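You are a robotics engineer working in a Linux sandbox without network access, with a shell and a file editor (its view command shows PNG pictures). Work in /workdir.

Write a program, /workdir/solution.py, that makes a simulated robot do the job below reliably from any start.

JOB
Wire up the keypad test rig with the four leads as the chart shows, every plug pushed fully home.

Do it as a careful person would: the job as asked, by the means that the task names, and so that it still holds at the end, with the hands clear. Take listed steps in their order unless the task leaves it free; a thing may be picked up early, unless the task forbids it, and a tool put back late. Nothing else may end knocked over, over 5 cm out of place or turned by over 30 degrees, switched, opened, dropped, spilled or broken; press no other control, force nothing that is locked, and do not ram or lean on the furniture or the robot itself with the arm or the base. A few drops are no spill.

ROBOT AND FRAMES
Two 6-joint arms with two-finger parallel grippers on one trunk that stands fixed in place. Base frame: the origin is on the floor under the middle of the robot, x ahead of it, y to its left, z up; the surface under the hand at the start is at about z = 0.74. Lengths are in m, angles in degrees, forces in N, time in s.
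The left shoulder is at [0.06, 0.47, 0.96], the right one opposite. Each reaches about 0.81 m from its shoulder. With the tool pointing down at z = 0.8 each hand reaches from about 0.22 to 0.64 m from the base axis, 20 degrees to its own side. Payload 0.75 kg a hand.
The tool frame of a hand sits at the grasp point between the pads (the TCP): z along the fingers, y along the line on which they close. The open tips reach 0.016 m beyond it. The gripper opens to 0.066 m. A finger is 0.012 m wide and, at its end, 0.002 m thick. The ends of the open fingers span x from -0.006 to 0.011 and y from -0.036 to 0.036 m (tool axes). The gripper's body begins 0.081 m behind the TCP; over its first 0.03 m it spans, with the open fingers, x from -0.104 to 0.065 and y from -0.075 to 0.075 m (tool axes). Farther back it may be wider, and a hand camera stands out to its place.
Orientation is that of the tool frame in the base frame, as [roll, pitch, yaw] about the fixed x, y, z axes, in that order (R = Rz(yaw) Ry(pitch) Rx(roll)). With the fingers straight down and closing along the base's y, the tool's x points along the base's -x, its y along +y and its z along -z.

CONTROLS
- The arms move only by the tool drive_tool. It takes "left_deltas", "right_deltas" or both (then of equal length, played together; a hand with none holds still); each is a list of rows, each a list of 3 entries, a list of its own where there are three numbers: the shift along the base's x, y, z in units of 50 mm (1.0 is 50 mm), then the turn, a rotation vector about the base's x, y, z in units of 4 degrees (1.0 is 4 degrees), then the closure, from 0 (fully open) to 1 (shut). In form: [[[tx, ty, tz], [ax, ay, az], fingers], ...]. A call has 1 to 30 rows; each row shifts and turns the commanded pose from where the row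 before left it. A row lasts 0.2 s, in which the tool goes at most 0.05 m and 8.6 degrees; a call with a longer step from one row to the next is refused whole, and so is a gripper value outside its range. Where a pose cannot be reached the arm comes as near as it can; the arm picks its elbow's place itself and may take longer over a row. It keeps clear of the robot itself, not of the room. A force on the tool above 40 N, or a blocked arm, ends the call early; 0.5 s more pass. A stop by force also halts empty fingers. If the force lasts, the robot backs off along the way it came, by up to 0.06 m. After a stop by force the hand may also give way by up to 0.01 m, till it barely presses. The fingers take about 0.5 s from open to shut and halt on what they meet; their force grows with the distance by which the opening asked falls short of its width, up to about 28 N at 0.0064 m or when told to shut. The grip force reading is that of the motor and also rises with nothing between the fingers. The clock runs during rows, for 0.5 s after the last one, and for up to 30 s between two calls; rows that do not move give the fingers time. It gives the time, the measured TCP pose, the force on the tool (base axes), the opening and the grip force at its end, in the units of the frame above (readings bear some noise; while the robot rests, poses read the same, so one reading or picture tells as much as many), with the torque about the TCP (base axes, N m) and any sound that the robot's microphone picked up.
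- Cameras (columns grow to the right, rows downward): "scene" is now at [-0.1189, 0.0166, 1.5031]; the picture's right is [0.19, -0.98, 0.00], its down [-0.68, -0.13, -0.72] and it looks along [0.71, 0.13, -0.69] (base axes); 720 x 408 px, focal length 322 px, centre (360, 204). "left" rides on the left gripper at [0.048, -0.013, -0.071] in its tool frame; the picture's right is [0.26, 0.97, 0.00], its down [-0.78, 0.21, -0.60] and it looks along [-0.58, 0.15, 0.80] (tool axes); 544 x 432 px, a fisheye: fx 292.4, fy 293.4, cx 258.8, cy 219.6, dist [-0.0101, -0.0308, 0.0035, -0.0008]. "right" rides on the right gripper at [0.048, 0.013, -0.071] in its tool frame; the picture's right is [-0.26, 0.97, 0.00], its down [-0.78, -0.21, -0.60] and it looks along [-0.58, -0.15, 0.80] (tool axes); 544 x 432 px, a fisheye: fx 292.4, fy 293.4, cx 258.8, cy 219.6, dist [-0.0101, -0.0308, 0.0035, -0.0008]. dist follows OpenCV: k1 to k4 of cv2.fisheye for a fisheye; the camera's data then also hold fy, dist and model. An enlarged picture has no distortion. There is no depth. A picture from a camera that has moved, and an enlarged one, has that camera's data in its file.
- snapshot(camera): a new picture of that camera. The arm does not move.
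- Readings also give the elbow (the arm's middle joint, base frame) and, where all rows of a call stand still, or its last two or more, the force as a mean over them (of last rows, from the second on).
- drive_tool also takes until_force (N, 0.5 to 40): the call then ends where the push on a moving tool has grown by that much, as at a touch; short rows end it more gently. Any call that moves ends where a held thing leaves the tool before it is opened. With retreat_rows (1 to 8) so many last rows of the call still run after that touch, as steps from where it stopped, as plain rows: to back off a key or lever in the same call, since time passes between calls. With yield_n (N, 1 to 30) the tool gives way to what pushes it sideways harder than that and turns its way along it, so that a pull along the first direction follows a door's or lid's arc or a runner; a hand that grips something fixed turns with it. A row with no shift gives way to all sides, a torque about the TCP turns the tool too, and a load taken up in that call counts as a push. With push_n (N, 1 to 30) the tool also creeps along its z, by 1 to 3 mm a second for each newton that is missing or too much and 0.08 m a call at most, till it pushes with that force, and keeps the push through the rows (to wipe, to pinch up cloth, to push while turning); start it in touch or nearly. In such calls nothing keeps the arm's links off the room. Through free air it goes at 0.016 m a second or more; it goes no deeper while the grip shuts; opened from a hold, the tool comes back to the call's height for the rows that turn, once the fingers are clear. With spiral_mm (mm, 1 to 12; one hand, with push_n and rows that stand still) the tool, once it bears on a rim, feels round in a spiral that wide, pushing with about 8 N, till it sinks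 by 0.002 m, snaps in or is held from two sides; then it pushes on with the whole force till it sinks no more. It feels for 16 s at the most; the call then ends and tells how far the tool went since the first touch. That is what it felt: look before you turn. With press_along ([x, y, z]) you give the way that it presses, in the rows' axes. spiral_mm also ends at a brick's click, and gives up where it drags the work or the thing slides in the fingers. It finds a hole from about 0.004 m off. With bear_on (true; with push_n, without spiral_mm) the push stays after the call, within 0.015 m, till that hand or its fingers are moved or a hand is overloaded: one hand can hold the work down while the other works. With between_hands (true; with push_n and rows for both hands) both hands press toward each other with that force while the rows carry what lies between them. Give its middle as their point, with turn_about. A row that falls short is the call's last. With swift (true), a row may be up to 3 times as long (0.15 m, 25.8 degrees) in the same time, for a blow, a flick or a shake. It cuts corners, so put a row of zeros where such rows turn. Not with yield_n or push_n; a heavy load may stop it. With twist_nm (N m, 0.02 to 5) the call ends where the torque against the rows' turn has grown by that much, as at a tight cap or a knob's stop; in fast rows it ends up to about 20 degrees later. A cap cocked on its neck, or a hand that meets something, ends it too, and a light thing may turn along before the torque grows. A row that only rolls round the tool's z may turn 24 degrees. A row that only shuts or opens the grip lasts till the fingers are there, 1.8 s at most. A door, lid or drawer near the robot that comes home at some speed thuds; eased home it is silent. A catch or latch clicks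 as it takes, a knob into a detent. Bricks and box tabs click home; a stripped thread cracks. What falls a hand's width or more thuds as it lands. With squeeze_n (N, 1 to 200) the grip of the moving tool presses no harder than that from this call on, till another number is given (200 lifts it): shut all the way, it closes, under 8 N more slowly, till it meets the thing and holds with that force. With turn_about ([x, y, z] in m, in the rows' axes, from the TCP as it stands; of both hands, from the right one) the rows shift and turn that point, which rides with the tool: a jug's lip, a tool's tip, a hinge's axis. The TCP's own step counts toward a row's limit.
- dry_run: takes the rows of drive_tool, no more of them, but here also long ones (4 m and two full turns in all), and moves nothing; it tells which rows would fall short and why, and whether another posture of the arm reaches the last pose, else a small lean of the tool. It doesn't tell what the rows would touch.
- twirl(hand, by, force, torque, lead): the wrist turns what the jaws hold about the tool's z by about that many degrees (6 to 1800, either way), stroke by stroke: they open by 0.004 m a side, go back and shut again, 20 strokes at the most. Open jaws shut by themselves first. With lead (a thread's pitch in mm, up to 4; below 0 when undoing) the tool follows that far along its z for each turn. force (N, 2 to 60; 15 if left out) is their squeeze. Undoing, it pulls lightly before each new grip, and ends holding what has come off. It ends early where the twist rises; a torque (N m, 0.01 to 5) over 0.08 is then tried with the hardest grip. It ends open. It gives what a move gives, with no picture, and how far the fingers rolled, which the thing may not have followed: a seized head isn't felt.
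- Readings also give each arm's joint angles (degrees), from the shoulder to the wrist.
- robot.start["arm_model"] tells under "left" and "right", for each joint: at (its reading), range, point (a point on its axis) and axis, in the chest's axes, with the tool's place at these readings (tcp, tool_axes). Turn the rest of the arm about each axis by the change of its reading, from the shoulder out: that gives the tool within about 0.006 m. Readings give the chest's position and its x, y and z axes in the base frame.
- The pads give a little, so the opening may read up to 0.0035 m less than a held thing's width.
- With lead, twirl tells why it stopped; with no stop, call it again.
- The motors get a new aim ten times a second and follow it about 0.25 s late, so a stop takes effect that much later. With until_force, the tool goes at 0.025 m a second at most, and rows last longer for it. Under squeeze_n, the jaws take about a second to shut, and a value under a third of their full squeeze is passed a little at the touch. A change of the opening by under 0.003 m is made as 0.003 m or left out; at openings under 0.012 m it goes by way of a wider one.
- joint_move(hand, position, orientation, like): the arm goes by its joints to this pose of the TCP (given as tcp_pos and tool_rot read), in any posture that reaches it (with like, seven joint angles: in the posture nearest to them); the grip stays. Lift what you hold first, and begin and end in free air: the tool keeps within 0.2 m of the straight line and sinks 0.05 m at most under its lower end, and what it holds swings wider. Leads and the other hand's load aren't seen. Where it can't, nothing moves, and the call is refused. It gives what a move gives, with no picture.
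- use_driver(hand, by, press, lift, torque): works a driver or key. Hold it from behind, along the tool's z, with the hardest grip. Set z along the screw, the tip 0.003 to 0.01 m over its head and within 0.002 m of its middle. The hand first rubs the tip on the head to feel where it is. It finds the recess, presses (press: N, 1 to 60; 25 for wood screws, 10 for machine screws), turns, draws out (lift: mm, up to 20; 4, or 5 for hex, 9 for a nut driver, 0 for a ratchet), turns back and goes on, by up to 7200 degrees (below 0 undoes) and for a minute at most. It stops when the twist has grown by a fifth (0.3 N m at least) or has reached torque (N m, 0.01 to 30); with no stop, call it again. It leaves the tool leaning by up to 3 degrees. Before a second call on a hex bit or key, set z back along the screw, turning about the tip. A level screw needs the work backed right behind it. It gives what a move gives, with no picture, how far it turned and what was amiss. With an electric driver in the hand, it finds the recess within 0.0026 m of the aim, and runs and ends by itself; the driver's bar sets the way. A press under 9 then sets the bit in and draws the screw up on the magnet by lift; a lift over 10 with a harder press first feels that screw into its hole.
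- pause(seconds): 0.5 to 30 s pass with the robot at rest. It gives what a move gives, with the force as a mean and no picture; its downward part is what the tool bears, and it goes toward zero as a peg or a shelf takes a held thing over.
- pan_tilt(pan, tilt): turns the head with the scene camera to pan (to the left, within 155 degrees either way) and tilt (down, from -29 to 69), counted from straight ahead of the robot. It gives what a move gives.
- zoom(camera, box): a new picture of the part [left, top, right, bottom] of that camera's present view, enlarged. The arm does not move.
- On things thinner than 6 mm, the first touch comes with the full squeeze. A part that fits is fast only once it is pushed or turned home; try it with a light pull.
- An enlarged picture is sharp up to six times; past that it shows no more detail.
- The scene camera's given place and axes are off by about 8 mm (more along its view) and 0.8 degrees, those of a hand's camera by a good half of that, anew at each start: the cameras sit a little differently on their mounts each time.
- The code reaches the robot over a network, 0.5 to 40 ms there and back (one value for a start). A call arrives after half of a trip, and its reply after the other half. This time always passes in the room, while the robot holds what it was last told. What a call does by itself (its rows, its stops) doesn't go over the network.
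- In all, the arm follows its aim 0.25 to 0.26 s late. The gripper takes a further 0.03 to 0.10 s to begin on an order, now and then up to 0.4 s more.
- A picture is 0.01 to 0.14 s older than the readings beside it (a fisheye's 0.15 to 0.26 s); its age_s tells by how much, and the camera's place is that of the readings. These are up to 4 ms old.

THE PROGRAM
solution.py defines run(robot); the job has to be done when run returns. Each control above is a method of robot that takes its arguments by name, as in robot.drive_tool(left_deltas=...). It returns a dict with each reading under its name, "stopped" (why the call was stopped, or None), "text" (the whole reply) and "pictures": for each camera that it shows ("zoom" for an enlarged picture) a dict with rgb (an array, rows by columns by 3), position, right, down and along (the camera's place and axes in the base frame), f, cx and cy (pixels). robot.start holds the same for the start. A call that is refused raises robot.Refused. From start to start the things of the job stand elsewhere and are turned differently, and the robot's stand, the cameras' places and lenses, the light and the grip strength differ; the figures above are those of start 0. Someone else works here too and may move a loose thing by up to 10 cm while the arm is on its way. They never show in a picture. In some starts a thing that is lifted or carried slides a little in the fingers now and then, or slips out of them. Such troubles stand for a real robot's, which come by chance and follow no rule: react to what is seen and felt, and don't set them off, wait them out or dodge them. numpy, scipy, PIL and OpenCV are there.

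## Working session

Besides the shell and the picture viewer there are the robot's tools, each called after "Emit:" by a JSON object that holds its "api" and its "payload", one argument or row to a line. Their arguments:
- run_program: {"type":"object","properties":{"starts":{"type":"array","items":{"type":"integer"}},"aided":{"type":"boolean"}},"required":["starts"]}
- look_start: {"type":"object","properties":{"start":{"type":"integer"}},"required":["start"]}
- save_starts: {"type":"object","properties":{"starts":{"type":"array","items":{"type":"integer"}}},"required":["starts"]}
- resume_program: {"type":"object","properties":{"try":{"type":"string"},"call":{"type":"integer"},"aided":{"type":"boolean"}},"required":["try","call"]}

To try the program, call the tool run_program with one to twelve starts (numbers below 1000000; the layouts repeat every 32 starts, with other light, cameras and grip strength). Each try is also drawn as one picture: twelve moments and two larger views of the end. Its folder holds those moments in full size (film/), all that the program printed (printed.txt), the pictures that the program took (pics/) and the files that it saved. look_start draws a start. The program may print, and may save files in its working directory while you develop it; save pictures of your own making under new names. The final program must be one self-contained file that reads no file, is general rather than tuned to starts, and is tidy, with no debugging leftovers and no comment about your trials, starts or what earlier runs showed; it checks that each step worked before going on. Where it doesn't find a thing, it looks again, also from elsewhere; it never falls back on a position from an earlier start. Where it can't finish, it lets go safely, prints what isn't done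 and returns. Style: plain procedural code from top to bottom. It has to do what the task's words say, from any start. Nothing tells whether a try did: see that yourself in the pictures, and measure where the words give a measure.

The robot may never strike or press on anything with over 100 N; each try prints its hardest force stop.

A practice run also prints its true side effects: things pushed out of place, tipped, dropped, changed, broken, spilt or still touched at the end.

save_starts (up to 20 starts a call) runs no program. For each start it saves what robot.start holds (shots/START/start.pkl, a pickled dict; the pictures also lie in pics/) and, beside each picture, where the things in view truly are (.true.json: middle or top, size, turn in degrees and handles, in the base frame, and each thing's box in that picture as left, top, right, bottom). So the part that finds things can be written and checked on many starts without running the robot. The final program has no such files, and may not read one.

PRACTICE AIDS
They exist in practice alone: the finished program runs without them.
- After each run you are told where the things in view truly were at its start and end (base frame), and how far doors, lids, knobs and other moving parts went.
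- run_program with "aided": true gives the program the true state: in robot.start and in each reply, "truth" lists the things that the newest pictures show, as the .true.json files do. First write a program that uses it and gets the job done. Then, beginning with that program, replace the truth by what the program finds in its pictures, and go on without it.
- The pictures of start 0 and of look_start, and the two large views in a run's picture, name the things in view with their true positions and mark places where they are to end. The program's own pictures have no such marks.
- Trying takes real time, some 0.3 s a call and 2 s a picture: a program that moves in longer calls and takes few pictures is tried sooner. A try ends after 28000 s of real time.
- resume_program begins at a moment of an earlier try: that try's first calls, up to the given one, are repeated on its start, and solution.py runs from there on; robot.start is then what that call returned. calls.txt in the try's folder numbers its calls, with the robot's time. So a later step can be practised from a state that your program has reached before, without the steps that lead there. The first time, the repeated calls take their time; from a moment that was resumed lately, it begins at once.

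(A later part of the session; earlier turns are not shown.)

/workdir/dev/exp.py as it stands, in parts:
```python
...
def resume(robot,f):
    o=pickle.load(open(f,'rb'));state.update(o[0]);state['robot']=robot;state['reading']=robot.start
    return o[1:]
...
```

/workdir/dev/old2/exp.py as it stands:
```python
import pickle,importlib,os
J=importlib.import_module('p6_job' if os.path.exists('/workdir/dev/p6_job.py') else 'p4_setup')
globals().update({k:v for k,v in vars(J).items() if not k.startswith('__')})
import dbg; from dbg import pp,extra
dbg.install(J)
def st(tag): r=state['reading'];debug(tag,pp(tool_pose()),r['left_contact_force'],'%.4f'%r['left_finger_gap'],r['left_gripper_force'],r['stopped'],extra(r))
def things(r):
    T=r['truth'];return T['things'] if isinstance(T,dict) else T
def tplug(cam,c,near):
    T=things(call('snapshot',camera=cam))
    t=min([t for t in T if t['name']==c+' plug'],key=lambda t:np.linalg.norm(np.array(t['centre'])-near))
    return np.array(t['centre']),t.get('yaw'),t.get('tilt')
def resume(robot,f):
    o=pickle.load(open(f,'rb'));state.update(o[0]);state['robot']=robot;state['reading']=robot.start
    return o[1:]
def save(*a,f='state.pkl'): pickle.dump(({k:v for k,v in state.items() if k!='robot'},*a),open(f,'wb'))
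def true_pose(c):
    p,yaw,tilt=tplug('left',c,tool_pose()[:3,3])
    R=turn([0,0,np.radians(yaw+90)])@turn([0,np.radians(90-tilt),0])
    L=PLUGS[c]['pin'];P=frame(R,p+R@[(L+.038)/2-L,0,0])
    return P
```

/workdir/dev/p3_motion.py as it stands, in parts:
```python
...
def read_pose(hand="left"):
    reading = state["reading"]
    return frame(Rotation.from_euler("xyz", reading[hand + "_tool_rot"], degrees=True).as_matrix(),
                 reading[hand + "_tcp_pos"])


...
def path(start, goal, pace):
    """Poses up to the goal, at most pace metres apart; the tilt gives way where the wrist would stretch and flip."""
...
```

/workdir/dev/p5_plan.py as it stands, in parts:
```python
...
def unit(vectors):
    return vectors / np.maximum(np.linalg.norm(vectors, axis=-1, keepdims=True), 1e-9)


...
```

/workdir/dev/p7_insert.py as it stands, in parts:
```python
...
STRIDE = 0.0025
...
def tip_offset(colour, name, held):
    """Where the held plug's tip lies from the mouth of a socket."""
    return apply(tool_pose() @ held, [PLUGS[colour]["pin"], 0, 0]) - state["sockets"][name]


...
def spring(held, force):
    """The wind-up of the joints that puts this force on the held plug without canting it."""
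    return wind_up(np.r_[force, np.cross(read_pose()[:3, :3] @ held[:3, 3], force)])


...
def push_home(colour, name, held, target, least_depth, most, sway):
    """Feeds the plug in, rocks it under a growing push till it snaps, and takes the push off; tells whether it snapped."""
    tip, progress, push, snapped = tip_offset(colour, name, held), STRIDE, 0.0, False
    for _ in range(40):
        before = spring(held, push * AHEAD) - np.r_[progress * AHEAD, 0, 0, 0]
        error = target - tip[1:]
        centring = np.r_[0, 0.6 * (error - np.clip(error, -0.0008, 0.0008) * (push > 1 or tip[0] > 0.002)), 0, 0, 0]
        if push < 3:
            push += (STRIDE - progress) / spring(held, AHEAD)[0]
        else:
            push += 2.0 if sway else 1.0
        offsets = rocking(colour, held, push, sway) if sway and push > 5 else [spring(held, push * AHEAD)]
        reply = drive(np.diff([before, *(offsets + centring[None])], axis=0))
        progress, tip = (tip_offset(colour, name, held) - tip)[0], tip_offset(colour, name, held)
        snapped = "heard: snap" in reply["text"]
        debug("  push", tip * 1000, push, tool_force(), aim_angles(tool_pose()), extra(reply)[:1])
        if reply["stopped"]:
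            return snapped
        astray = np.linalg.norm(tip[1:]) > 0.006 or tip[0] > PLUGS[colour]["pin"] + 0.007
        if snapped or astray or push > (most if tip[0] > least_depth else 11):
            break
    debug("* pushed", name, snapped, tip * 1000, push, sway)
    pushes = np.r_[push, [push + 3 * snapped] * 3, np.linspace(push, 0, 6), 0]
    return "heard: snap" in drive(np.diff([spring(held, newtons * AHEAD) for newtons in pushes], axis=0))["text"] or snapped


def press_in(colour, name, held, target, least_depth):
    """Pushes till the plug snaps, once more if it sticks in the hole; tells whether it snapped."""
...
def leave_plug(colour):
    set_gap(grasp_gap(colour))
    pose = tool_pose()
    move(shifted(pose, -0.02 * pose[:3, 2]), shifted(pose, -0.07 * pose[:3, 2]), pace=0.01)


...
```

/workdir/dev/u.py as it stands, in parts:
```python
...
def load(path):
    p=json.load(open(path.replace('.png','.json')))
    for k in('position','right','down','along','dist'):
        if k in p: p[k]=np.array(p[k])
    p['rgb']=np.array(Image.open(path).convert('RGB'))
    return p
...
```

```bash
cd /workdir/dev; cat exp.py; cat devsol.py; cat > st.py <<'E'
import re,sys,glob,numpy as np
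rows=[]
for pat in sys.argv[1:]:
  for f in sorted(glob.glob('/workdir/runs/%s*/log.txt'%pat)):
    seq=[]
    for l in open(f,errors='ignore'):
        w=l.split()
        if len(w)>2 and w[1]=='lined': seq=[]
        if len(w)>2 and w[1]=='push':
            v=[float(x) for x in re.findall(r'-?\d+\.?\d*(?:e-?\d+)?',l.split('push')[1].split("['")[0])][:10]
            seq.append(v)
        if ('* pushed' in l or ('STOP' in l)) and seq:
            a=np.array(seq);name=l.split('pushed')[1].split(' True')[0].split(' False')[0].strip() if 'pushed' in l else 'stop'
            k=-2 if len(a)>1 and 'True' in l else -1
            rows.append((name,f.split('/')[-2],w[0],'True' in l,a[-1,3],a[k,:3],a[k,7:10]-a[0,7:10],a[0,9]));seq=[]
np.set_printoptions(precision=1,suppress=True)
for r in sorted(rows,key=lambda r:(r[0],r[4])):
    if r[0] in ('5 V','stop','LAMP') or r[4]>12 or not r[3]: print(*r)
E
python st.py 061 069
```

```text
import pickle,importlib,os
J=importlib.import_module('p9_run')
globals().update({k:v for k,v in vars(J).items() if not k.startswith('__')})
import dbg; from dbg import pp,extra
dbg.install(J)
def st(tag): r=state['reading'];debug(tag,pp(tool_pose()),r['left_contact_force'],'%.4f'%r['left_finger_gap'],r['left_gripper_force'],r['stopped'],extra(r))
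def things(r):
    T=r['truth'];return T['things'] if isinstance(T,dict) else T
def tplug(cam,c,near):
    T=things(call('snapshot',camera=cam))
    t=min([t for t in T if t['name']==c+' plug'],key=lambda t:np.linalg.norm(np.array(t['centre'])-near))
    return np.array(t['centre']),t.get('yaw'),t.get('tilt')
def resume(robot,f):
    o=pickle.load(open(f,'rb'));state.update(o[0]);state['robot']=robot;state['reading']=robot.start
    return o[1:]
def save(*a,f='state.pkl'): pickle.dump(({k:v for k,v in state.items() if k!='robot'},*a),open(f,'wb'))
def true_pose(c):
    p,yaw,tilt=tplug('left',c,tool_pose()[:3,3])
    R=turn([0,0,np.radians(yaw+90)])@turn([0,np.radians(90-tilt),0])
    L=PLUGS[c]['pin'];P=frame(R,p+R@[(L+.038)/2-L,0,0])
    return P
import sys; sys.path.insert(0,'/workdir/dev')
from exp import *
5 V 069_start76 929.3 False 3.31 [-2.9  2.8 -6.5] [-0.3 -0.3  0.1] -45.01
5 V 061_start70 133.0 True 7.46 [ 9.2 -0.1 -0.9] [ 0.3 -0.4  0.2] -39.94
5 V 069_start99 942.0 True 11.05 [ 7.8  0.7 -0.4] [-0.1 -0.5  0.6] -10.0
5 V 061_start68 116.8 True 11.31 [ 8.8 -0.9 -0.4] [-0.6  0.3  0.3] -35.16
5 V 069_start99 348.9 True 11.43 [ 9.3  0.7 -0.9] [-0.2 -0.4  0.7] -4.99
5 V 069_start76 498.2 False 11.49 [-1.5 -1.2  2.1] [-2.8  2.3 -1.2] -44.59
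5 V 069_start101 264.5 True 12.31 [ 9.7 -1.3 -0.4] [-0.2  0.1  0. ] -40.06
5 V 069_start78 334.6 True 12.44 [ 7.3 -0.1 -0.3] [-0.3 -0.2  0.2] -10.08
5 V 061_start66 172.2 True 12.49 [ 8.  -1.3 -0.3] [-0.9  0.9  0.3] -45.38
5 V 069_start100 112.5 True 12.5 [ 8.1 -1.2 -0.2] [-0.7  0.5  0.1] -35.15
5 V 061_start67 366.1 True 12.65 [ 9.9  1.1 -0.6] [ 0.  -0.2  0.7] -10.24
5 V 069_start74 176.1 True 13.0 [ 7.7 -0.1 -0.1] [-0.3  0.2  0.1] -40.33
5 V 069_start98 161.7 True 13.1 [ 8.6 -0.9  0.1] [-0.3  0.3 -0.2] -45.19
5 V 061_start69 285.0 True 13.22 [8.8 0.2 0.7] [-0.   0.3 -0. ] -39.92
5 V 069_start79 445.6 True 13.31 [ 4.8 -0.4  1. ] [-0.9  1.6 -0.3] -46.42
5 V 069_start97 150.2 True 13.49 [ 5.8 -1.2 -0.6] [-0.3  0.5 -0.2] -41.18
5 V 069_start75 295.0 True 14.05 [ 6.4  0.  -0.1] [-0.3 -0.2  0.6] -35.11
5 V 069_start77 505.4 True 14.14 [ 6.7 -1.4 -0.6] [-0.8  0.1 -0. ] -34.93
5 V 069_start96 376.0 True 14.47 [ 7.8  0.3 -0.6] [-0.3 -0.3  0.5] -39.98
5 V 061_start64 444.9 True 15.3 [ 8.  -0.3  1.5] [-0.5  0.2 -0.3] -40.8
5 V 061_start71 350.0 True 15.48 [ 8.7  0.2 -1. ] [-0.2 -0.4  0.7] -25.22
5 V 069_start76 988.7 True 15.54 [ 6.9 -2.1  0.2] [-1.6  1.8 -0.1] -46.14
5 V 061_start65 128.9 True 17.35 [ 5.8 -0.9  0.4] [-1.5  1.  -0.5] -39.91
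A 069_start78 617.2 True 13.02 [14.  -0.  -1.1] [ 0.2 -0.2  0.8] -1.92
A 069_start77 259.2 True 17.53 [10.8  0.2 -1.3] [ 0.2 -0.2  0.5] 0.32
LAMP 061_start70 193.3 True 9.3 [ 7.7  0.1 -0.9] [-0.  -0.2  0.6] -25.3
LAMP 069_start101 323.9 True 9.48 [ 8.3 -0.8 -0.5] [-0.2 -0.2  0.2] -24.92
LAMP 061_start65 188.0 True 10.22 [ 5.7 -1.2  0.3] [-0.7  0.  -0.1] -25.05
LAMP 069_start100 244.1 True 10.33 [ 7.2 -0.4 -0.4] [-0.3 -0.2  0.5] -10.08
LAMP 061_start68 251.7 True 10.37 [ 6.4 -0.3 -0.3] [-0.4 -0.4  0.5] -10.35
LAMP 069_start99 288.5 True 10.46 [10.3  1.  -0.6] [-0.3 -0.6  0.2] 0.31
LAMP 061_start66 236.3 True 10.52 [ 6.8 -0.9 -0.1] [-0.4 -0.1 -0. ] -24.75
LAMP 069_start99 1003.6 True 11.22 [8.3 0.9 0.1] [-0.4 -0.2  0.3] -0.09
LAMP 069_start74 291.8 True 11.25 [ 7.5 -0.3  0.1] [-0.4 -0.   0. ] -25.03
LAMP 069_start76 1047.0 False 11.53 [ 0.1 -1.5  0.2] [-1.6  0.6 -0.5] -29.94
LAMP 069_start98 223.7 True 11.58 [ 9.4 -0.9 -0.6] [-0.4  0.3  0. ] -25.08
LAMP 069_start78 274.4 True 11.72 [7.9 0.3 0.1] [-0.4 -0.4  0.3] 0.12
LAMP 069_start96 438.6 True 12.13 [ 8.6  0.5 -1.3] [ 0.3 -0.7  0.6] -25.2
LAMP 061_start64 508.0 True 12.31 [ 9.9  0.1 -1. ] [-0.4  0.   0.4] -25.02
LAMP 061_start71 283.7 True 12.39 [10.6  0.8 -0.7] [ 0.  -0.3  0.7] 0.01
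LAMP 069_start75 354.5 True 12.51 [ 6.5 -0.7 -0.1] [-0.7  0.  -0. ] -15.16
LAMP 069_start97 211.6 True 12.51 [ 5.3 -1.4  0.1] [-0.3 -0.1 -0.2] -25.09
LAMP 061_start69 350.1 True 12.62 [ 8.9 -0.5  0.1] [-0.2 -0.3  0.2] -19.98
LAMP 069_start77 572.2 True 13.24 [ 8.4 -0.3  0.6] [-0.3  0.1  0.5] -10.06
LAMP 061_start67 303.6 True 13.76 [ 9.5  0.8 -1.6] [ 0.  -0.6  0.5] -0.16
LAMP 069_start76 1105.9 True 15.6 [ 4.7 -1.9  1.5] [-1.2  1.5 -0.7] -30.99
LAMP 069_start79 512.4 True 18.58 [ 8.7 -1.4  1. ] [-1.9  1.3 -0.7] -30.02
TRIG 069_start76 1142.0 False 9.56 [18.8 -0.8 -2.8] [ 0.9 -0.6  0.4] -0.21
TRIG 069_start101 505.8 False 21.45 [23.5  0.4 -2.6] [ 0.7 -1.2  1. ] 0.09
stop 061_start70 123.2 False 11.41 [ 6.9  0.1 -1.1] [-0.2 -0.2  0.2] -39.99
stop 061_start64 398.8 False 11.59 [10.2  1.7  0.6] [ 0.7 -0.7  0.7] -40.29
stop 061_start64 383.3 False 12.01 [ 7.8  0.3 -1.4] [ 0.4 -1.   0.3] -40.44
stop 069_start79 390.6 False 15.24 [ 5.4 -1.7  0.5] [-1.1  1.8 -1.1] -45.72
stop 069_start79 273.5 False 15.4 [ 6.2 -2.8 -0.8] [-1.2  1.7 -0.3] -45.91
stop 069_start79 332.6 False 15.42 [ 6.3 -1.4 -0.2] [-0.8  1.2  0.1] -44.7
stop 069_start79 214.7 False 15.54 [ 4.5 -2.3 -0.2] [-1.7  2.2 -1. ] -45.62
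stop 069_start76 969.5 False 16.05 [ 4.9 -2.   0.2] [-2.4  1.6 -0.9] -44.96
stop 069_start79 369.9 False 16.11 [ 2.9 -1.3 -0.9] [-1.9  2.7 -0.8] -44.9
stop 069_start79 428.6 False 16.25 [ 4.5 -1.4 -0.3] [-2.   2.2 -1.2] -45.12
stop 069_start79 194.2 False 16.28 [ 4.9 -2.1 -0.1] [-2.1  1.8 -0.5] -45.22
stop 069_start97 133.3 False 17.07 [ 5.8 -2.1 -1.6] [-1.6  1.6 -0.9] -40.13
stop 069_start76 564.9 False 17.18 [ 8.6  1.7 -1.8] [ 0.2 -0.3  0.9] -42.51
stop 069_start79 311.8 False 17.19 [ 4.4 -0.5  0.9] [-1.   1.2  0.3] -45.05
stop 069_start74 160.0 False 17.21 [ 7.6 -1.2 -1.5] [-1.1  0.6 -0.4] -39.77
stop 069_start79 252.9 False 17.33 [ 4.6 -1.4  0.3] [-1.5  1.5 -0.8] -45.04
stop 069_start76 1087.4 False 17.45 [ 2.4 -3.  -1. ] [-2.4  1.9 -1. ] -30.04
stop 069_start76 638.3 False 19.18 [ 7.6  2.1 -1.4] [0. 0. 0.] -41.46
stop 069_start76 695.8 False 19.29 [17.4 -1.  -2.4] [-0.1  0.1  0.7] 0.13
stop 069_start76 542.9 False 20.42 [ 8.   4.  -3.3] [ 1.6 -1.7  2.2] -45.02
```

```bash
cd /workdir/dev; python - <<'E'
s=open('p7_insert.py').read()
old=s[s.index("    tip, progress, push, snapped = tip_offset"):s.index("        if push < 3:\n")]
new='''    tip, progress, push, snapped, straight = tip_offset(colour, name, held), STRIDE, 0.0, False, read_pose()
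    for _ in range(40):
        before = spring(held, push * AHEAD) - np.r_[progress * AHEAD, 0, 0, 0]
        if tip[0] < 0.002 and push < 3:
            error = target - tip[1:]
            centring = np.r_[0, 0.6 * (error - np.clip(error, -0.0008, 0.0008) * (push > 1)), 0, 0, 0]
        else:
            # Now the socket leads the tip, and the soft wrist shows by its bending where it has to follow.
            centring = np.r_[0.4 * (straight - read_pose())[:3, :3] @ WRIST, 0, 0, 0]
'''
s=s.replace(old,new)
open('p7_insert.py','w').write(s)
E
ls ../runs/069_start79/c*.pkl ../runs/069_start76/c*.pkl
cat > /workdir/solution.py <<'E'
import sys; sys.path.insert(0,'/workdir/dev')
from exp import *
def run(robot):
    colour,name,held=resume(robot,'/workdir/runs/069_start79/c123.pkl')
    print(press_in(colour,name,held,np.array([0,0.0003]),0.002))
E
```

```text
../runs/069_start76/c078.pkl
../runs/069_start76/c123.pkl
../runs/069_start76/c171.pkl
../runs/069_start76/c243.pkl
../runs/069_start76/c343.pkl
../runs/069_start76/c378.pkl
../runs/069_start76/c538.pkl
../runs/069_start76/c608.pkl
../runs/069_start76/c657.pkl
../runs/069_start76/c683.pkl
../runs/069_start76/c754.pkl
../runs/069_start76/c788.pkl
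../runs/069_start79/c123.pkl
../runs/069_start79/c177.pkl
../runs/069_start79/c233.pkl
../runs/069_start79/c289.pkl
../runs/069_start79/c343.pkl
../runs/069_start79/c414.pkl
../runs/069_start79/c476.pkl
../runs/069_start79/c520.pkl
../runs/069_start79/c571.pkl
../runs/069_start79/c614.pkl
../runs/069_start79/c661.pkl
../runs/069_start79/c706.pkl
```

Emit:
{"api": "resume_program", "payload": {
  "try": "069_start79",
  "call": 123
}}

```text
start 79: the program ran to its end; ended at 195 s after 25 calls; force stops 0; side effects: tr red lead a is still touched; picture: runs/070_start79/film.png
truly, at the start (base frame, m): red lead middle [0.491, 0.059, 0.743]; red plug middle [0.503, 0.24, 0.746], turned -7.0 degrees; red plug middle [0.495, -0.123, 0.746], turned -176.0 degrees; yellow lead middle [0.385, 0.192, 0.743]; yellow plug middle [0.37, 0.43, 0.746], turned 3.0 degrees; yellow plug middle [0.399, -0.046, 0.746], turned -177.0 degrees; green lead middle [0.447, 0.074, 0.743]; green plug middle [0.484, 0.31, 0.746], turned -8.0 degrees; green plug middle [0.411, -0.162, 0.746], turned 171.0 degrees; blue lead middle [0.342, 0.228, 0.742]; blue plug middle [0.35, 0.501, 0.746], turned -2.0 degrees; blue plug middle [0.333, -0.046, 0.746], turned 178.0 degrees
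truly, at the end (base frame, m): red lead middle [0.386, -0.035, 0.764]; red plug middle [0.511, -0.104, 0.785], turned -91.0 degrees; red plug middle [0.414, 0.097, 0.746], turned -60.0 degrees; yellow lead middle [0.385, 0.192, 0.743]; yellow plug middle [0.37, 0.43, 0.746], turned 4.0 degrees; yellow plug middle [0.399, -0.046, 0.746], turned -176.0 degrees; green lead middle [0.436, 0.074, 0.743]; green plug middle [0.483, 0.308, 0.746], turned -7.0 degrees; green plug middle [0.411, -0.162, 0.746], turned 178.0 degrees; blue lead middle [0.342, 0.228, 0.742]; blue plug middle [0.35, 0.501, 0.746], turned -2.0 degrees; blue plug middle [0.333, -0.046, 0.746], turned 178.0 degrees; top frame middle [0.46, -0.442, 0.761], turned -90.0 degrees; green membrane middle [0.46, -0.53, 0.757], turned -90.0 degrees; parts rest middle [0.46, -0.53, 0.748], turned -90.0 degrees; wiring chart middle [0.809, 0.1, 0.99], turned -90.0 degrees
True
```

```bash
cd /workdir/runs; cut -c1-130 $(ls -d * | tail -1)/log.txt
```

```text
 176.5    push [-4.87 -0.8   1.27] 0.00 [-11.1  12.5   4.6] [ -1.17  25.47 -45.22] []
 177.2    push [-1.76 -0.21 -0.56] 0.02 [-13.1  11.2   4.4] [ -1.01  25.42 -45.14] []
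 177.9    push [-0.8  -0.83  0.09] -0.12 [-14.3  14.3   6.5] [ -1.12  25.3  -45.16] []
 178.7    push [-0.45 -1.66 -0.39] 0.24 [-17.6  17.4   7.4] [ -0.96  24.91 -44.94] []
 179.4    push [-0.59 -1.96 -0.36] 0.74 [-10.2  10.1   5.5] [ -1.33  24.96 -45.01] []
 180.2    push [-0.6  -2.17 -0.65] 1.35 [ 1.  -5.1  2.1] [ -1.64  25.18 -45.16] []
 181.1    push [ 0.68 -1.54 -0.65] 1.93 [-5.7  2.1  0.7] [ -2.12  25.94 -45.19] []
 181.8    push [ 0.35 -1.63 -0.63] 2.22 [-6.4  1.5  0.8] [ -1.78  25.49 -45.19] []
 182.6    push [ 0.8  -1.64 -0.69] 2.88 [ 5.7 -9.6 -1.4] [ -2.14  26.03 -45.37] []
 183.3    push [ 0.8  -1.69 -0.64] 3.35 [ 1.  -8.2 -0.8] [ -1.95  25.89 -45.41] []
 184.1    push [ 0.8  -1.77 -0.66] 4.35 [ 1.9 -9.1 -2.5] [ -1.82  25.79 -45.54] []
 184.9    push [ 1.   -1.69 -0.74] 5.35 [-8.   2.3  0.8] [ -1.95  25.89 -45.41] []
 185.7    push [ 0.86 -1.65 -0.55] 6.35 [-14.1   4.4   0.2] [ -1.55  25.39 -45.32] []
 186.4    push [ 0.99 -1.51 -0.58] 7.35 [-12.7   4.4   0.4] [ -1.67  25.62 -45.17] []
 187.2    push [ 1.21 -1.44 -0.64] 8.35 [-14.2   6.3  -0.5] [ -1.73  25.8  -44.93] []
 187.9    push [ 1.39 -1.61 -0.38] 9.35 [-15.3   2.8   0.1] [ -1.67  25.62 -45.17] []
 188.6    push [ 1.81 -1.6  -0.28] 10.35 [-16.3   3.7   0.1] [ -1.85  25.89 -45.11] []
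 189.4    push [ 2.24 -1.21 -0.16] 11.35 [-21.4   8.6   2.1] [ -1.78  25.98 -44.99] []
 190.1    push [ 2.44 -1.31 -0.16] 12.35 [-16.9   4.8   1. ] [ -1.78  25.98 -44.99] []
 190.9    push [ 3.27 -1.36 -0.  ] 13.35 [-21.1   9.9   1.9] [ -1.7   26.06 -45.18] []
 191.6    push [ 3.78 -1.42 -0.08] 14.35 [-27.6  12.7   1.3] [ -1.73  26.15 -45.06] []
 192.3    push [ 4.59 -1.14  0.09] 15.35 [-27.8  12.4   0.2] [ -1.95  26.37 -44.9 ] []
 193.1    push [ 5.38 -1.52  0.22] 16.35 [-32.2  16.4   3.4] [ -1.73  26.15 -45.06] []
 193.8    push [ 9.31 -0.23  1.33] 17.35 [-31.5  13.5   1.6] [ -1.39  26.04 -45.5 ] ['heard: snap']
 193.8  * pushed 5 V True [ 9.31 -0.23  1.33] 17.35 0
 194.9  STOP stopped in row 3 (left hand): the arm was blocked; the commanded pose is now the measured 
```

```bash
cat > /workdir/solution.py <<'E'
import sys,glob,pickle; sys.path.insert(0,'/workdir/dev')
from exp import *
def run(robot):
    f=min(glob.glob('/workdir/runs/069_start7[469]/c*.pkl')+glob.glob('/workdir/runs/069_start97/c*.pkl'),key=lambda f:abs(pickle.load(open(f,'rb'))[0]['reading']['t']-robot.start['t']))
    colour,name,held=resume(robot,f)
    print(f,press_in(colour,name,held,np.array([0,0.0003]),0.002))
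    leave_plug(colour)
E
grep -a "lined" /workdir/runs/069_start7[46]/log.txt /workdir/runs/069_start97/log.txt | head -30
```

```text
/workdir/runs/069_start74/log.txt: 139.8    lined call 100
/workdir/runs/069_start74/log.txt: 278.6    lined call 202
/workdir/runs/069_start74/log.txt: 355.5    lined call 259
/workdir/runs/069_start74/log.txt: 415.5    lined call 305
/workdir/runs/069_start74/log.txt: 514.1    lined call 376
/workdir/runs/069_start74/log.txt: 570.8    lined call 420
/workdir/runs/069_start74/log.txt: 677.0    lined call 479
/workdir/runs/069_start74/log.txt: 769.7    lined call 546
/workdir/runs/069_start76/log.txt: 104.4    lined call 78
/workdir/runs/069_start76/log.txt: 164.0    lined call 123
/workdir/runs/069_start76/log.txt: 229.0    lined call 171
/workdir/runs/069_start76/log.txt: 327.6    lined call 243
/workdir/runs/069_start76/log.txt: 484.7    lined call 343
/workdir/runs/069_start76/log.txt: 519.3    lined call 378
/workdir/runs/069_start76/log.txt: 742.0    lined call 538
/workdir/runs/069_start76/log.txt: 839.6    lined call 608
/workdir/runs/069_start76/log.txt: 922.6    lined call 657
/workdir/runs/069_start76/log.txt: 950.9    lined call 683
/workdir/runs/069_start76/log.txt:1034.6    lined call 754
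/workdir/runs/069_start76/log.txt:1068.2    lined call 788
/workdir/runs/069_start97/log.txt: 114.5    lined call 82
/workdir/runs/069_start97/log.txt: 197.7    lined call 153
/workdir/runs/069_start97/log.txt: 274.9    lined call 210
/workdir/runs/069_start97/log.txt: 328.7    lined call 254
/workdir/runs/069_start97/log.txt: 396.2    lined call 301
/workdir/runs/069_start97/log.txt: 460.3    lined call 348
/workdir/runs/069_start97/log.txt: 526.6    lined call 398
/workdir/runs/069_start97/log.txt: 583.1    lined call 441
```

Emit:
{"api": "resume_program", "payload": {
  "try": "069_start79",
  "call": 177
}}

```text
start 79: the program ran to its end; ended at 276 s after 37 calls; force stops 1, the hardest at 40 N; side effects: none; picture: runs/071_start79/film.png
truly, at the start (base frame, m): red lead middle [0.491, 0.059, 0.743]; red plug middle [0.503, 0.24, 0.746], turned -7.0 degrees; red plug middle [0.495, -0.123, 0.746], turned -176.0 degrees; yellow lead middle [0.385, 0.192, 0.743]; yellow plug middle [0.37, 0.43, 0.746], turned 3.0 degrees; yellow plug middle [0.399, -0.046, 0.746], turned -177.0 degrees; green lead middle [0.447, 0.074, 0.743]; green plug middle [0.484, 0.31, 0.746], turned -8.0 degrees; green plug middle [0.411, -0.162, 0.746], turned 171.0 degrees; blue lead middle [0.342, 0.228, 0.742]; blue plug middle [0.35, 0.501, 0.746], turned -2.0 degrees; blue plug middle [0.333, -0.046, 0.746], turned 178.0 degrees
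truly, at the end (base frame, m): red lead middle [0.382, -0.035, 0.762]; red plug middle [0.505, -0.103, 0.783], turned -94.0 degrees; red plug middle [0.414, 0.097, 0.746], turned -60.0 degrees; yellow lead middle [0.385, 0.192, 0.743]; yellow plug middle [0.37, 0.43, 0.746], turned 4.0 degrees; yellow plug middle [0.399, -0.046, 0.746], turned -176.0 degrees; green lead middle [0.436, 0.074, 0.743]; green plug middle [0.411, -0.162, 0.746], turned 178.0 degrees; blue lead middle [0.342, 0.228, 0.742]; blue plug middle [0.35, 0.501, 0.746], turned -2.0 degrees; blue plug middle [0.333, -0.046, 0.746], turned 178.0 degrees; top frame middle [0.46, -0.442, 0.761], turned -90.0 degrees; green membrane middle [0.46, -0.53, 0.757], turned -90.0 degrees; parts rest middle [0.46, -0.53, 0.748], turned -90.0 degrees; wiring chart middle [0.809, 0.1, 0.99], turned -90.0 degrees; blue dome sheet middle [0.46, -0.618, 0.759], turned -90.0 degrees
/workdir/runs/069_start79/c177.pkl False
```

Emit:
{"api": "resume_program", "payload": {
  "try": "069_start79",
  "call": 289
}}

```text
start 79: the program ran to its end; ended at 385 s after 34 calls; force stops 1, the hardest at 40 N; side effects: none; picture: runs/072_start79/film.png
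truly, at the start (base frame, m): red lead middle [0.491, 0.059, 0.743]; red plug middle [0.503, 0.24, 0.746], turned -7.0 degrees; red plug middle [0.495, -0.123, 0.746], turned -176.0 degrees; yellow lead middle [0.385, 0.192, 0.743]; yellow plug middle [0.37, 0.43, 0.746], turned 3.0 degrees; yellow plug middle [0.399, -0.046, 0.746], turned -177.0 degrees; green lead middle [0.447, 0.074, 0.743]; green plug middle [0.484, 0.31, 0.746], turned -8.0 degrees; green plug middle [0.411, -0.162, 0.746], turned 171.0 degrees; blue lead middle [0.342, 0.228, 0.742]; blue plug middle [0.35, 0.501, 0.746], turned -2.0 degrees; blue plug middle [0.333, -0.046, 0.746], turned 178.0 degrees
truly, at the end (base frame, m): red lead middle [0.403, -0.05, 0.744]; red plug middle [0.499, -0.187, 0.746], turned -160.0 degrees; red plug middle [0.406, 0.104, 0.746], turned -34.0 degrees; yellow lead middle [0.385, 0.192, 0.743]; yellow plug middle [0.37, 0.43, 0.746], turned 4.0 degrees; yellow plug middle [0.399, -0.046, 0.746], turned -175.0 degrees; green lead middle [0.436, 0.074, 0.743]; green plug middle [0.411, -0.162, 0.746], turned 178.0 degrees; blue lead middle [0.342, 0.228, 0.742]; blue plug middle [0.35, 0.501, 0.746], turned -2.0 degrees; blue plug middle [0.333, -0.046, 0.746], turned 178.0 degrees; top frame middle [0.46, -0.442, 0.761], turned -90.0 degrees; green membrane middle [0.46, -0.53, 0.757], turned -90.0 degrees; parts rest middle [0.46, -0.53, 0.748], turned -90.0 degrees; wiring chart middle [0.809, 0.1, 0.99], turned -90.0 degrees; blue dome sheet middle [0.46, -0.618, 0.759], turned -90.0 degrees
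/workdir/runs/069_start79/c289.pkl False
```

Emit:
{"api": "resume_program", "payload": {
  "try": "069_start76",
  "call": 343
}}

```text
start 76: the program ran to its end; ended at 504 s after 21 calls; force stops 0; side effects: none; picture: runs/073_start76/film.png
truly, at the start (base frame, m): red lead middle [0.415, -0.013, 0.743]; red plug middle [0.392, 0.167, 0.746], turned 13.0 degrees; red plug middle [0.415, -0.194, 0.746], turned 178.0 degrees; yellow lead middle [0.37, 0.017, 0.743]; yellow plug middle [0.389, 0.255, 0.746], turned -6.0 degrees; yellow plug middle [0.35, -0.221, 0.746], turned 175.0 degrees; green lead middle [0.443, 0.025, 0.743]; green plug middle [0.423, 0.263, 0.746], turned 6.0 degrees; green plug middle [0.463, -0.213, 0.746], turned -175.0 degrees; blue lead middle [0.332, 0.172, 0.742]; blue plug middle [0.376, 0.442, 0.746], turned -9.0 degrees; blue plug middle [0.287, -0.098, 0.746], turned 171.0 degrees
truly, at the end (base frame, m): red lead middle [0.398, 0.022, 0.763]; red plug middle [0.42, -0.075, 0.746], turned -136.0 degrees; red plug middle [0.379, -0.051, 0.746], turned -13.0 degrees; yellow lead middle [0.364, 0.091, 0.743]; yellow plug middle [0.358, 0.329, 0.747], turned 13.0 degrees; yellow plug middle [0.354, -0.147, 0.746], turned 178.0 degrees; green lead middle [0.397, 0.141, 0.759]; green plug middle [0.513, 0.237, 0.785], turned -90.0 degrees; green plug middle [0.513, 0.039, 0.785], turned -90.0 degrees; blue lead middle [0.397, 0.221, 0.759]; blue plug middle [0.512, 0.393, 0.785], turned -90.0 degrees; top frame middle [0.46, -0.442, 0.761], turned -90.0 degrees; green membrane middle [0.46, -0.53, 0.757], turned -90.0 degrees; parts rest middle [0.46, -0.53, 0.748], turned -90.0 degrees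; wiring chart middle [0.809, 0.1, 0.99], turned -90.0 degrees; blue dome sheet middle [0.46, -0.618, 0.759], turned -90.0 degrees
/workdir/runs/069_start76/c343.pkl False
```

```bash
cd /workdir/runs; for d in $(ls -d * | tail -3); do echo $d; cut -c1-100 $d/log.txt; done
```

```text
071_start79
 234.1    push [-7.04 -0.24  1.55] 0.00 [-13.3  12.3   5.1] [ -0.54  22.8  -45.04] ['stops so far: 2
 234.8    push [-5.24 -0.19 -0.1 ] -0.07 [-13.4  12.6   4.9] [ -0.34  22.66 -45.07] ['stops so far: 
 235.6    push [-2.03  0.82  0.05] 0.09 [-10.2   9.1   4.2] [ -0.44  22.79 -45.05] ['stops so far: 2
 236.3    push [-0.94 -0.88  0.  ] -0.07 [-13.   13.2   4.2] [ -0.73  22.94 -45.01] ['stops so far: 
 237.1    push [-0.8  -0.95 -0.05] 0.25 [-14.   13.5   6.2] [ -0.65  22.59 -44.87] ['stops so far: 2
 237.8    push [-0.81 -0.95  0.1 ] 0.79 [-8.7  9.9  5.1] [ -0.55  22.46 -44.9 ] ['stops so far: 2']
 238.6    push [-0.74 -1.05 -0.02] 1.37 [-7.3  4.   4.8] [ -0.23  22.08 -45.08] ['stops so far: 2']
 239.3    push [ 0.08 -0.84  0.14] 1.92 [ 0.9 -4.2  1.5] [ -0.62  22.44 -45.2 ] ['stops so far: 2']
 240.0    push [ 0.38 -0.97  0.16] 2.31 [-5.3  2.9  3.4] [ -0.68  22.48 -45.3 ] ['stops so far: 2']
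 240.8    push [ 0.59 -1.06  0.11] 2.81 [-15.4  11.4   5.1] [ -0.77  22.61 -45.27] ['stops so far: 2
 241.5    push [ 1.29 -1.06  0.21] 3.33 [-16.4  13.4   3.8] [ -1.16  22.89 -45.2 ] ['stops so far: 2
 242.3    push [ 1.43 -1.02  0.13] 4.33 [-17.9  14.2   5. ] [ -0.99  22.98 -45.09] ['stops so far: 2
 243.2    push [ 1.95 -1.34  0.  ] 5.33 [-18.   11.7   4.2] [ -0.84  22.94 -45.01] ['stops so far: 2
 244.2    push [ 2.86 -1.18 -0.1 ] 6.33 [-15.6   8.9   3.8] [ -0.73  22.94 -45.01] ['stops so far: 2
 244.9    push [ 3.14 -1.29 -0.15] 7.33 [-17.4  10.1   3.2] [ -1.03  23.08 -44.97] ['stops so far: 2
 245.7    push [ 3.66 -1.88 -0.1 ] 8.33 [-22.4  14.6   5.2] [ -0.73  22.94 -45.01] ['stops so far: 2
 246.4    push [ 3.93 -2.05 -0.04] 9.33 [-20.6  11.5   4.9] [ -1.05  23.02 -45.19] ['stops so far: 2
 247.1    push [ 4.16 -1.64 -0.04] 10.33 [-25.8  15.7   5.4] [ -0.85  23.01 -45.19] ['stops so far: 
 247.9    push [ 4.9  -1.89 -0.33] 11.33 [-32.   21.4   5.9] [ -1.15  23.44 -44.8 ] ['stops so far: 
 248.6    push [ 4.89 -2.05 -0.32] 12.33 [-30.8  18.3   4.9] [ -0.78  23.11 -45.08] ['stops so far: 
 249.7  STOP stopped in row 1 (left hand): the force on the tool passed its limit at 40 N (the readi
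 249.7    push [ 4.66 -1.26 -0.32] 13.33 [-7.2  7.5  3.9] [ -0.59  22.84 -45.13] ['stops so far: 3, 
 250.4    push [ 4.5  -1.46 -0.24] 0.00 [-17.   15.8   6.2] [ -0.56  22.53 -45.09] ['stops so far: 3
 251.2    push [ 4.62 -1.49 -0.35] 0.61 [-18.1  18.8   5.6] [ -0.54  22.59 -44.88] ['stops so far: 3
 251.9    push [ 4.7  -1.57 -0.43] 1.15 [-20.9  20.    6.9] [ -0.4   22.42 -44.81] ['stops so far: 3
 252.7    push [ 4.56 -1.69 -0.38] 1.70 [-13.4  10.9   4.8] [ -0.51  22.29 -44.83] ['stops so far: 3
 253.4    push [ 4.82 -1.98 -0.87] 2.31 [ 1.5 -3.5  3. ] [ -0.71  22.71 -45.15] ['stops so far: 3, t
 254.1    push [ 4.72 -2.13 -0.82] 2.82 [-6.8  3.   3.3] [ -0.9   22.85 -45.12] ['stops so far: 3, t
 254.9    push [ 4.82 -2.18 -0.87] 3.41 [-9.   4.7  4.6] [ -0.71  22.71 -45.15] ['stops so far: 3, t
 257.2    push [ 4.83 -2.6  -1.71] 5.41 [-7.5  1.4 -1.9] [ -0.7   23.26 -45.46] ['stops so far: 3, t
 259.6    push [ 5.05 -3.23 -2.27] 7.41 [-12.3   4.5   0.4] [ -0.77  23.45 -45.22] ['stops so far: 3
 261.9    push [ 4.97 -3.71 -2.22] 9.41 [-13.6   3.9   1. ] [ -0.8   23.05 -45.29] ['stops so far: 3
 264.3    push [ 5.33 -4.04 -2.38] 11.41 [-28.4  16.8   3.7] [ -1.06  23.51 -44.99] ['stops so far: 
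 266.6    push [ 6.05 -4.25 -2.75] 13.41 [-23.5   8.1   0.5] [ -0.91  23.55 -45.1 ] ['stops so far: 
 269.0    push [ 6.84 -5.24 -3.02] 15.41 [-16.8   0.2  -1.4] [ -1.07  23.59 -45.18] ['stops so far: 
 269.0  * pushed 5 V False [ 6.84 -5.24 -3.02] 15.41 0.40
072_start79
 351.9    push [-6.91 -0.07  0.12] 0.00 [-14.2  13.2   5. ] [ -1.05  19.11 -44.9 ] ['stops so far: 6
 352.7    push [-3.79  1.31 -0.63] 0.16 [-14.3  13.4   4.9] [ -0.75  18.97 -44.93] ['stops so far: 6
 353.4    push [-2.52 -0.02  0.12] 0.02 [-13.6  13.9   4.3] [ -1.15  19.11 -44.89] ['stops so far: 6
 354.2    push [-1.35 -0.25  0.55] 0.30 [-16.2  15.5   5.3] [ -1.12  18.95 -44.82] ['stops so far: 6
 354.9    push [-0.21 -0.1   0.45] 0.59 [-14.1  15.    4.9] [ -0.91  19.01 -44.61] ['stops so far: 6
 355.7    push [ 0.11 -0.28  0.37] 0.90 [-11.4  11.6   6.3] [ -0.85  19.04 -44.71] ['stops so far: 6
 356.4    push [ 0.27 -0.84  0.18] 1.39 [-19.3  18.2   6.4] [ -0.77  18.77 -44.75] ['stops so far: 6
 357.1    push [ 1.09 -0.5  -0.05] 1.91 [-15.4  14.7   4.7] [ -0.91  19.01 -44.61] ['stops so far: 6
 357.9    push [ 1.59 -0.73 -0.13] 2.28 [-20.2  17.6   6.2] [ -0.96  19.05 -44.71] ['stops so far: 6
 358.6    push [ 1.88 -0.89 -0.22] 2.73 [-16.3  11.9   5.6] [ -0.67  18.77 -44.76] ['stops so far: 6
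 359.4    push [ 1.88 -1.03 -0.27] 3.22 [-17.5  14.2   4.7] [ -0.86  18.91 -44.73] ['stops so far: 6
 360.1    push [ 1.95 -1.3  -0.5 ] 4.22 [-6.8  1.2  3.4] [ -0.38  18.42 -45.02] ['stops so far: 6']
 360.9    push [ 2.32 -1.57 -0.79] 5.22 [-0.4 -6.   2.1] [ -1.03  19.24 -45.28] ['stops so far: 6']
 361.6    push [ 2.42 -1.79 -0.87] 6.22 [-21.5  15.1   3.9] [ -1.28  19.42 -44.94] ['stops so far: 6
 362.3    push [ 2.42 -1.79 -0.97] 7.22 [-22.   12.9   4.7] [ -1.28  19.42 -44.94] ['stops so far: 6
 363.1    push [ 2.51 -1.97 -1.04] 8.22 [-25.8  18.6   4.7] [ -1.14  19.25 -44.87] ['stops so far: 6
 363.8    push [ 2.73 -2.02 -1.1 ] 9.22 [-18.3   9.9   4.8] [ -1.13  19.38 -44.86] ['stops so far: 6
 364.6    push [ 2.72 -2.05 -1.02] 10.22 [-17.3   7.3   4.4] [ -1.09  19.28 -44.97] ['stops so far: 
 365.3    push [ 2.86 -2.07 -1.15] 11.22 [-19.    7.9   4. ] [ -1.12  19.52 -44.84] ['stops so far: 
 366.1    push [ 3.33 -2.81 -1.1 ] 12.22 [-17.3   4.    3.7] [ -1.42  19.59 -45.02] ['stops so far: 
 366.8    push [ 3.45 -2.8  -1.27] 13.22 [-22.5   9.8   5.2] [ -1.08  19.41 -44.95] ['stops so far: 
 367.9  STOP stopped in row 1 (left hand): the force on the tool passed its limit at 40 N (the readi
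 367.9    push [ 3.85 -2.32 -1.65] 14.22 [-11.7  11.2   4.7] [ -1.13  19.44 -45.05] ['stops so far: 
 368.6    push [ 3.79 -2.37 -1.58] 0.00 [-18.   17.3   5.8] [ -1.05  19.11 -44.9 ] ['stops so far: 7
 369.4    push [ 3.78 -2.42 -1.68] 0.57 [-12.8  13.2   3.6] [ -1.25  19.19 -44.68] ['stops so far: 7
 370.1    push [ 3.78 -2.52 -1.58] 1.13 [-19.4  18.5   5.8] [ -1.25  19.19 -44.68] ['stops so far: 7
 370.9    push [ 3.77 -2.42 -1.63] 1.68 [-7.2  6.6  4.2] [ -1.16  19.05 -44.7 ] ['stops so far: 7, t
 371.6    push [ 3.75 -2.55 -1.65] 2.24 [-9.4  8.7  4.4] [ -1.12  18.95 -44.82] ['stops so far: 7, t
 372.4    push [ 3.73 -2.87 -2.55] 2.80 [ 2.8 -4.5  1.8] [ -1.23  19.45 -45.04] ['stops so far: 7, t
 373.1    push [ 3.73 -2.97 -2.55] 3.36 [-8.9  4.8  2.7] [ -1.23  19.45 -45.04] ['stops so far: 7, t
 375.5    push [ 4.24 -3.88 -3.75] 5.36 [-8.9  3.6 -1. ] [ -1.24  20.02 -45.06] ['stops so far: 7, t
 377.8    push [ 3.9  -4.5  -3.98] 7.36 [-12.9   4.6   0.6] [ -1.5   19.99 -44.95] ['stops so far: 7
 377.8  * pushed 5 V False [ 3.9  -4.5  -3.98] 7.36 0.40
073_start76
 485.6    push [-5.48 -0.68 -0.27] 0.00 [-12.3  12.5   4.2] [ -0.74  26.72 -44.59] []
 486.4    push [-2.98 -1.18  0.23] -0.02 [-13.   12.9   4.9] [ -0.74  26.72 -44.59] []
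 487.1    push [-1.08 -0.41 -0.95] -0.02 [-12.5  13.6   4.5] [ -0.81  26.76 -44.67] []
 487.8    push [-1.22 -2.57  0.76] 0.12 [-10.   10.1   4. ] [ -1.12  26.77 -44.66] []
 488.6    push [-0.27 -2.43  0.83] 0.75 [ 3.1 -3.9  0.9] [ -1.48  27.3  -45.14] []
 489.4    push [-0.52 -2.7   0.78] 1.12 [-1.2 -2.4  1. ] [ -1.31  26.91 -45.23] []
 490.1    push [-0.4  -2.7   0.79] 1.78 [ 6.6 -9.4 -0.9] [ -1.81  27.4  -45.3 ] []
 490.8    push [-0.41 -2.88  0.62] 2.35 [  7.2 -13.8  -1.3] [ -1.98  27.45 -45.39] []
 491.5    push [-1.26 -3.02  0.7 ] 2.95 [ 10.  -17.3  -2.8] [ -2.55  27.65 -45.42] []
 492.3    push [-1.08 -2.75  0.55] 3.74 [  9.6 -15.5  -3.8] [ -2.84  28.27 -45.47] []
 493.0    push [-0.96 -2.69  0.5 ] 4.74 [ 1.6 -9.3 -3.5] [ -2.83  28.4  -45.44] []
 493.7    push [-1.06 -2.36  0.51] 5.74 [-2.9 -4.2 -1.9] [ -1.96  27.72 -45.33] []
 494.4    push [-1.21 -2.46  0.9 ] 6.74 [-13.5   5.5   0.4] [ -1.72  27.27 -45.03] []
 495.2    push [-1.16 -2.45  1.37] 7.74 [-16.3   7.4   1.4] [ -1.36  26.74 -44.86] []
 495.9    push [-0.64 -2.11  1.44] 8.74 [-13.4   5.5   0. ] [ -1.47  26.96 -44.7 ] []
 496.6    push [-0.21 -2.08  1.51] 9.74 [-14.    6.3   0.4] [ -1.52  27.13 -44.77] []
 497.3    push [ 0.72 -1.87  1.81] 10.74 [-14.2   3.5  -1. ] [ -1.32  27.13 -44.78] []
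 498.1    push [ 1.62 -1.82  1.96] 11.74 [-23.9  12.1   1.7] [ -1.13  26.99 -44.82] []
 498.1  * pushed 5 V False [ 1.62 -1.82  1.96] 11.74 0
```

```bash
cd /workdir/dev; python - <<'E'
s=open('p7_insert.py').read()
old=s[s.index("        if tip[0] < 0.002 and push < 3:"):s.index("        if push < 3:\n")]
new='''        error = np.r_[0, target - tip[1:]]
        V = state.get("variant", {})
        if not V:
            centring = np.r_[0.6 * (error - np.clip(error, -0.0008, 0.0008) * (push > 1 or tip[0] > 0.002)), 0, 0, 0]
        elif tip[0] < 0.001 and push < 3:
            centring = np.r_[0.6 * (error - np.clip(error, -0.0008, 0.0008) * (push > 1)), 0, 0, 0]
        else:
            across = unit(read_pose()[:3, 1] * [0, 1, 1])
            upward = np.cross(AHEAD, across)
            low = error @ upward + V["up"]
            bent = (straight - read_pose())[:3, :3] @ WRIST
            centring = np.r_[0.6 * (low - np.clip(low, -V["band"], V["band"])) * upward + V["follow"] * (bent @ across) * across, 0, 0, 0]
'''
s=s.replace(old,new)
open('p7_insert.py','w').write(s)
E
cat > /workdir/solution.py <<'E'
import sys,glob,pickle; sys.path.insert(0,'/workdir/dev')
from exp import *
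def run(robot):
    f=min(glob.glob('/workdir/runs/069_start7[469]/c*.pkl')+glob.glob('/workdir/runs/069_start97/c*.pkl'),key=lambda f:abs(pickle.load(open(f,'rb'))[0]['reading']['t']-robot.start['t']))
    colour,name,held=resume(robot,f)
    state['variant']=dict(up=0.0005,band=0.0003,follow=0.4)
    print(f,press_in(colour,name,held,np.array([0,0.0003]),0.002))
E
```

```text
(no output)
```

Emit:
{"api": "resume_program", "payload": {
  "try": "069_start79",
  "call": 177
}}

```text
start 79: the program ran to its end; ended at 275 s after 40 calls; force stops 0; side effects: tr red lead a is still touched; picture: runs/074_start79/film.png
truly, at the start (base frame, m): red lead middle [0.491, 0.059, 0.743]; red plug middle [0.503, 0.24, 0.746], turned -7.0 degrees; red plug middle [0.495, -0.123, 0.746], turned -176.0 degrees; yellow lead middle [0.385, 0.192, 0.743]; yellow plug middle [0.37, 0.43, 0.746], turned 3.0 degrees; yellow plug middle [0.399, -0.046, 0.746], turned -177.0 degrees; green lead middle [0.447, 0.074, 0.743]; green plug middle [0.484, 0.31, 0.746], turned -8.0 degrees; green plug middle [0.411, -0.162, 0.746], turned 171.0 degrees; blue lead middle [0.342, 0.228, 0.742]; blue plug middle [0.35, 0.501, 0.746], turned -2.0 degrees; blue plug middle [0.333, -0.046, 0.746], turned 178.0 degrees
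truly, at the end (base frame, m): red lead middle [0.386, -0.035, 0.764]; red plug middle [0.511, -0.104, 0.785], turned -91.0 degrees; red plug middle [0.414, 0.097, 0.746], turned -60.0 degrees; yellow lead middle [0.385, 0.192, 0.743]; yellow plug middle [0.37, 0.43, 0.746], turned 4.0 degrees; yellow plug middle [0.399, -0.046, 0.746], turned -176.0 degrees; green lead middle [0.436, 0.074, 0.743]; green plug middle [0.411, -0.162, 0.746], turned 178.0 degrees; blue lead middle [0.342, 0.228, 0.742]; blue plug middle [0.35, 0.501, 0.746], turned -2.0 degrees; blue plug middle [0.333, -0.046, 0.746], turned 178.0 degrees; top frame middle [0.46, -0.442, 0.761], turned -90.0 degrees; green membrane middle [0.46, -0.53, 0.757], turned -90.0 degrees; parts rest middle [0.46, -0.53, 0.748], turned -90.0 degrees; wiring chart middle [0.809, 0.1, 0.99], turned -90.0 degrees; blue dome sheet middle [0.46, -0.618, 0.759], turned -90.0 degrees
/workdir/runs/069_start79/c177.pkl True
```

Emit:
{"api": "resume_program", "payload": {
  "try": "069_start79",
  "call": 289
}}

```text
start 79: the program ran to its end; ended at 368 s after 20 calls; force stops 0; side effects: tr red lead a is still touched; picture: runs/075_start79/film.png
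truly, at the start (base frame, m): red lead middle [0.491, 0.059, 0.743]; red plug middle [0.503, 0.24, 0.746], turned -7.0 degrees; red plug middle [0.495, -0.123, 0.746], turned -176.0 degrees; yellow lead middle [0.385, 0.192, 0.743]; yellow plug middle [0.37, 0.43, 0.746], turned 3.0 degrees; yellow plug middle [0.399, -0.046, 0.746], turned -177.0 degrees; green lead middle [0.447, 0.074, 0.743]; green plug middle [0.484, 0.31, 0.746], turned -8.0 degrees; green plug middle [0.411, -0.162, 0.746], turned 171.0 degrees; blue lead middle [0.342, 0.228, 0.742]; blue plug middle [0.35, 0.501, 0.746], turned -2.0 degrees; blue plug middle [0.333, -0.046, 0.746], turned 178.0 degrees
truly, at the end (base frame, m): red lead middle [0.38, -0.036, 0.764]; red plug middle [0.501, -0.104, 0.784], turned -90.0 degrees; red plug middle [0.414, 0.097, 0.746], turned -60.0 degrees; yellow lead middle [0.385, 0.192, 0.743]; yellow plug middle [0.37, 0.43, 0.746], turned 4.0 degrees; yellow plug middle [0.399, -0.046, 0.746], turned -176.0 degrees; green lead middle [0.436, 0.074, 0.743]; green plug middle [0.411, -0.162, 0.746], turned 178.0 degrees; blue lead middle [0.342, 0.228, 0.742]; blue plug middle [0.35, 0.501, 0.746], turned -2.0 degrees; blue plug middle [0.333, -0.046, 0.746], turned 178.0 degrees; top frame middle [0.46, -0.442, 0.761], turned -90.0 degrees; green membrane middle [0.46, -0.53, 0.757], turned -90.0 degrees; parts rest middle [0.46, -0.53, 0.748], turned -90.0 degrees; wiring chart middle [0.809, 0.1, 0.99], turned -90.0 degrees; blue dome sheet middle [0.46, -0.618, 0.759], turned -90.0 degrees
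/workdir/runs/069_start79/c289.pkl False
```

Emit:
{"api": "resume_program", "payload": {
  "try": "069_start79",
  "call": 123
}}

```text
start 79: the program ran to its end; ended at 217 s after 39 calls; force stops 0; side effects: tr red lead a is still touched; picture: runs/076_start79/film.png
truly, at the start (base frame, m): red lead middle [0.491, 0.059, 0.743]; red plug middle [0.503, 0.24, 0.746], turned -7.0 degrees; red plug middle [0.495, -0.123, 0.746], turned -176.0 degrees; yellow lead middle [0.385, 0.192, 0.743]; yellow plug middle [0.37, 0.43, 0.746], turned 3.0 degrees; yellow plug middle [0.399, -0.046, 0.746], turned -177.0 degrees; green lead middle [0.447, 0.074, 0.743]; green plug middle [0.484, 0.31, 0.746], turned -8.0 degrees; green plug middle [0.411, -0.162, 0.746], turned 171.0 degrees; blue lead middle [0.342, 0.228, 0.742]; blue plug middle [0.35, 0.501, 0.746], turned -2.0 degrees; blue plug middle [0.333, -0.046, 0.746], turned 178.0 degrees
truly, at the end (base frame, m): red lead middle [0.385, -0.035, 0.764]; red plug middle [0.511, -0.103, 0.785], turned -92.0 degrees; red plug middle [0.414, 0.097, 0.746], turned -60.0 degrees; yellow lead middle [0.385, 0.192, 0.743]; yellow plug middle [0.37, 0.43, 0.746], turned 4.0 degrees; yellow plug middle [0.399, -0.046, 0.746], turned -176.0 degrees; green lead middle [0.436, 0.074, 0.743]; green plug middle [0.411, -0.162, 0.746], turned 178.0 degrees; blue lead middle [0.342, 0.228, 0.742]; blue plug middle [0.35, 0.501, 0.746], turned -2.0 degrees; blue plug middle [0.333, -0.046, 0.746], turned 178.0 degrees; top frame middle [0.46, -0.442, 0.761], turned -90.0 degrees; green membrane middle [0.46, -0.53, 0.757], turned -90.0 degrees; parts rest middle [0.46, -0.53, 0.748],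 turned -90.0 degrees; wiring chart middle [0.809, 0.1, 0.99], turned -90.0 degrees; blue dome sheet middle [0.46, -0.618, 0.759], turned -90.0 degrees
/workdir/runs/069_start79/c123.pkl True
```

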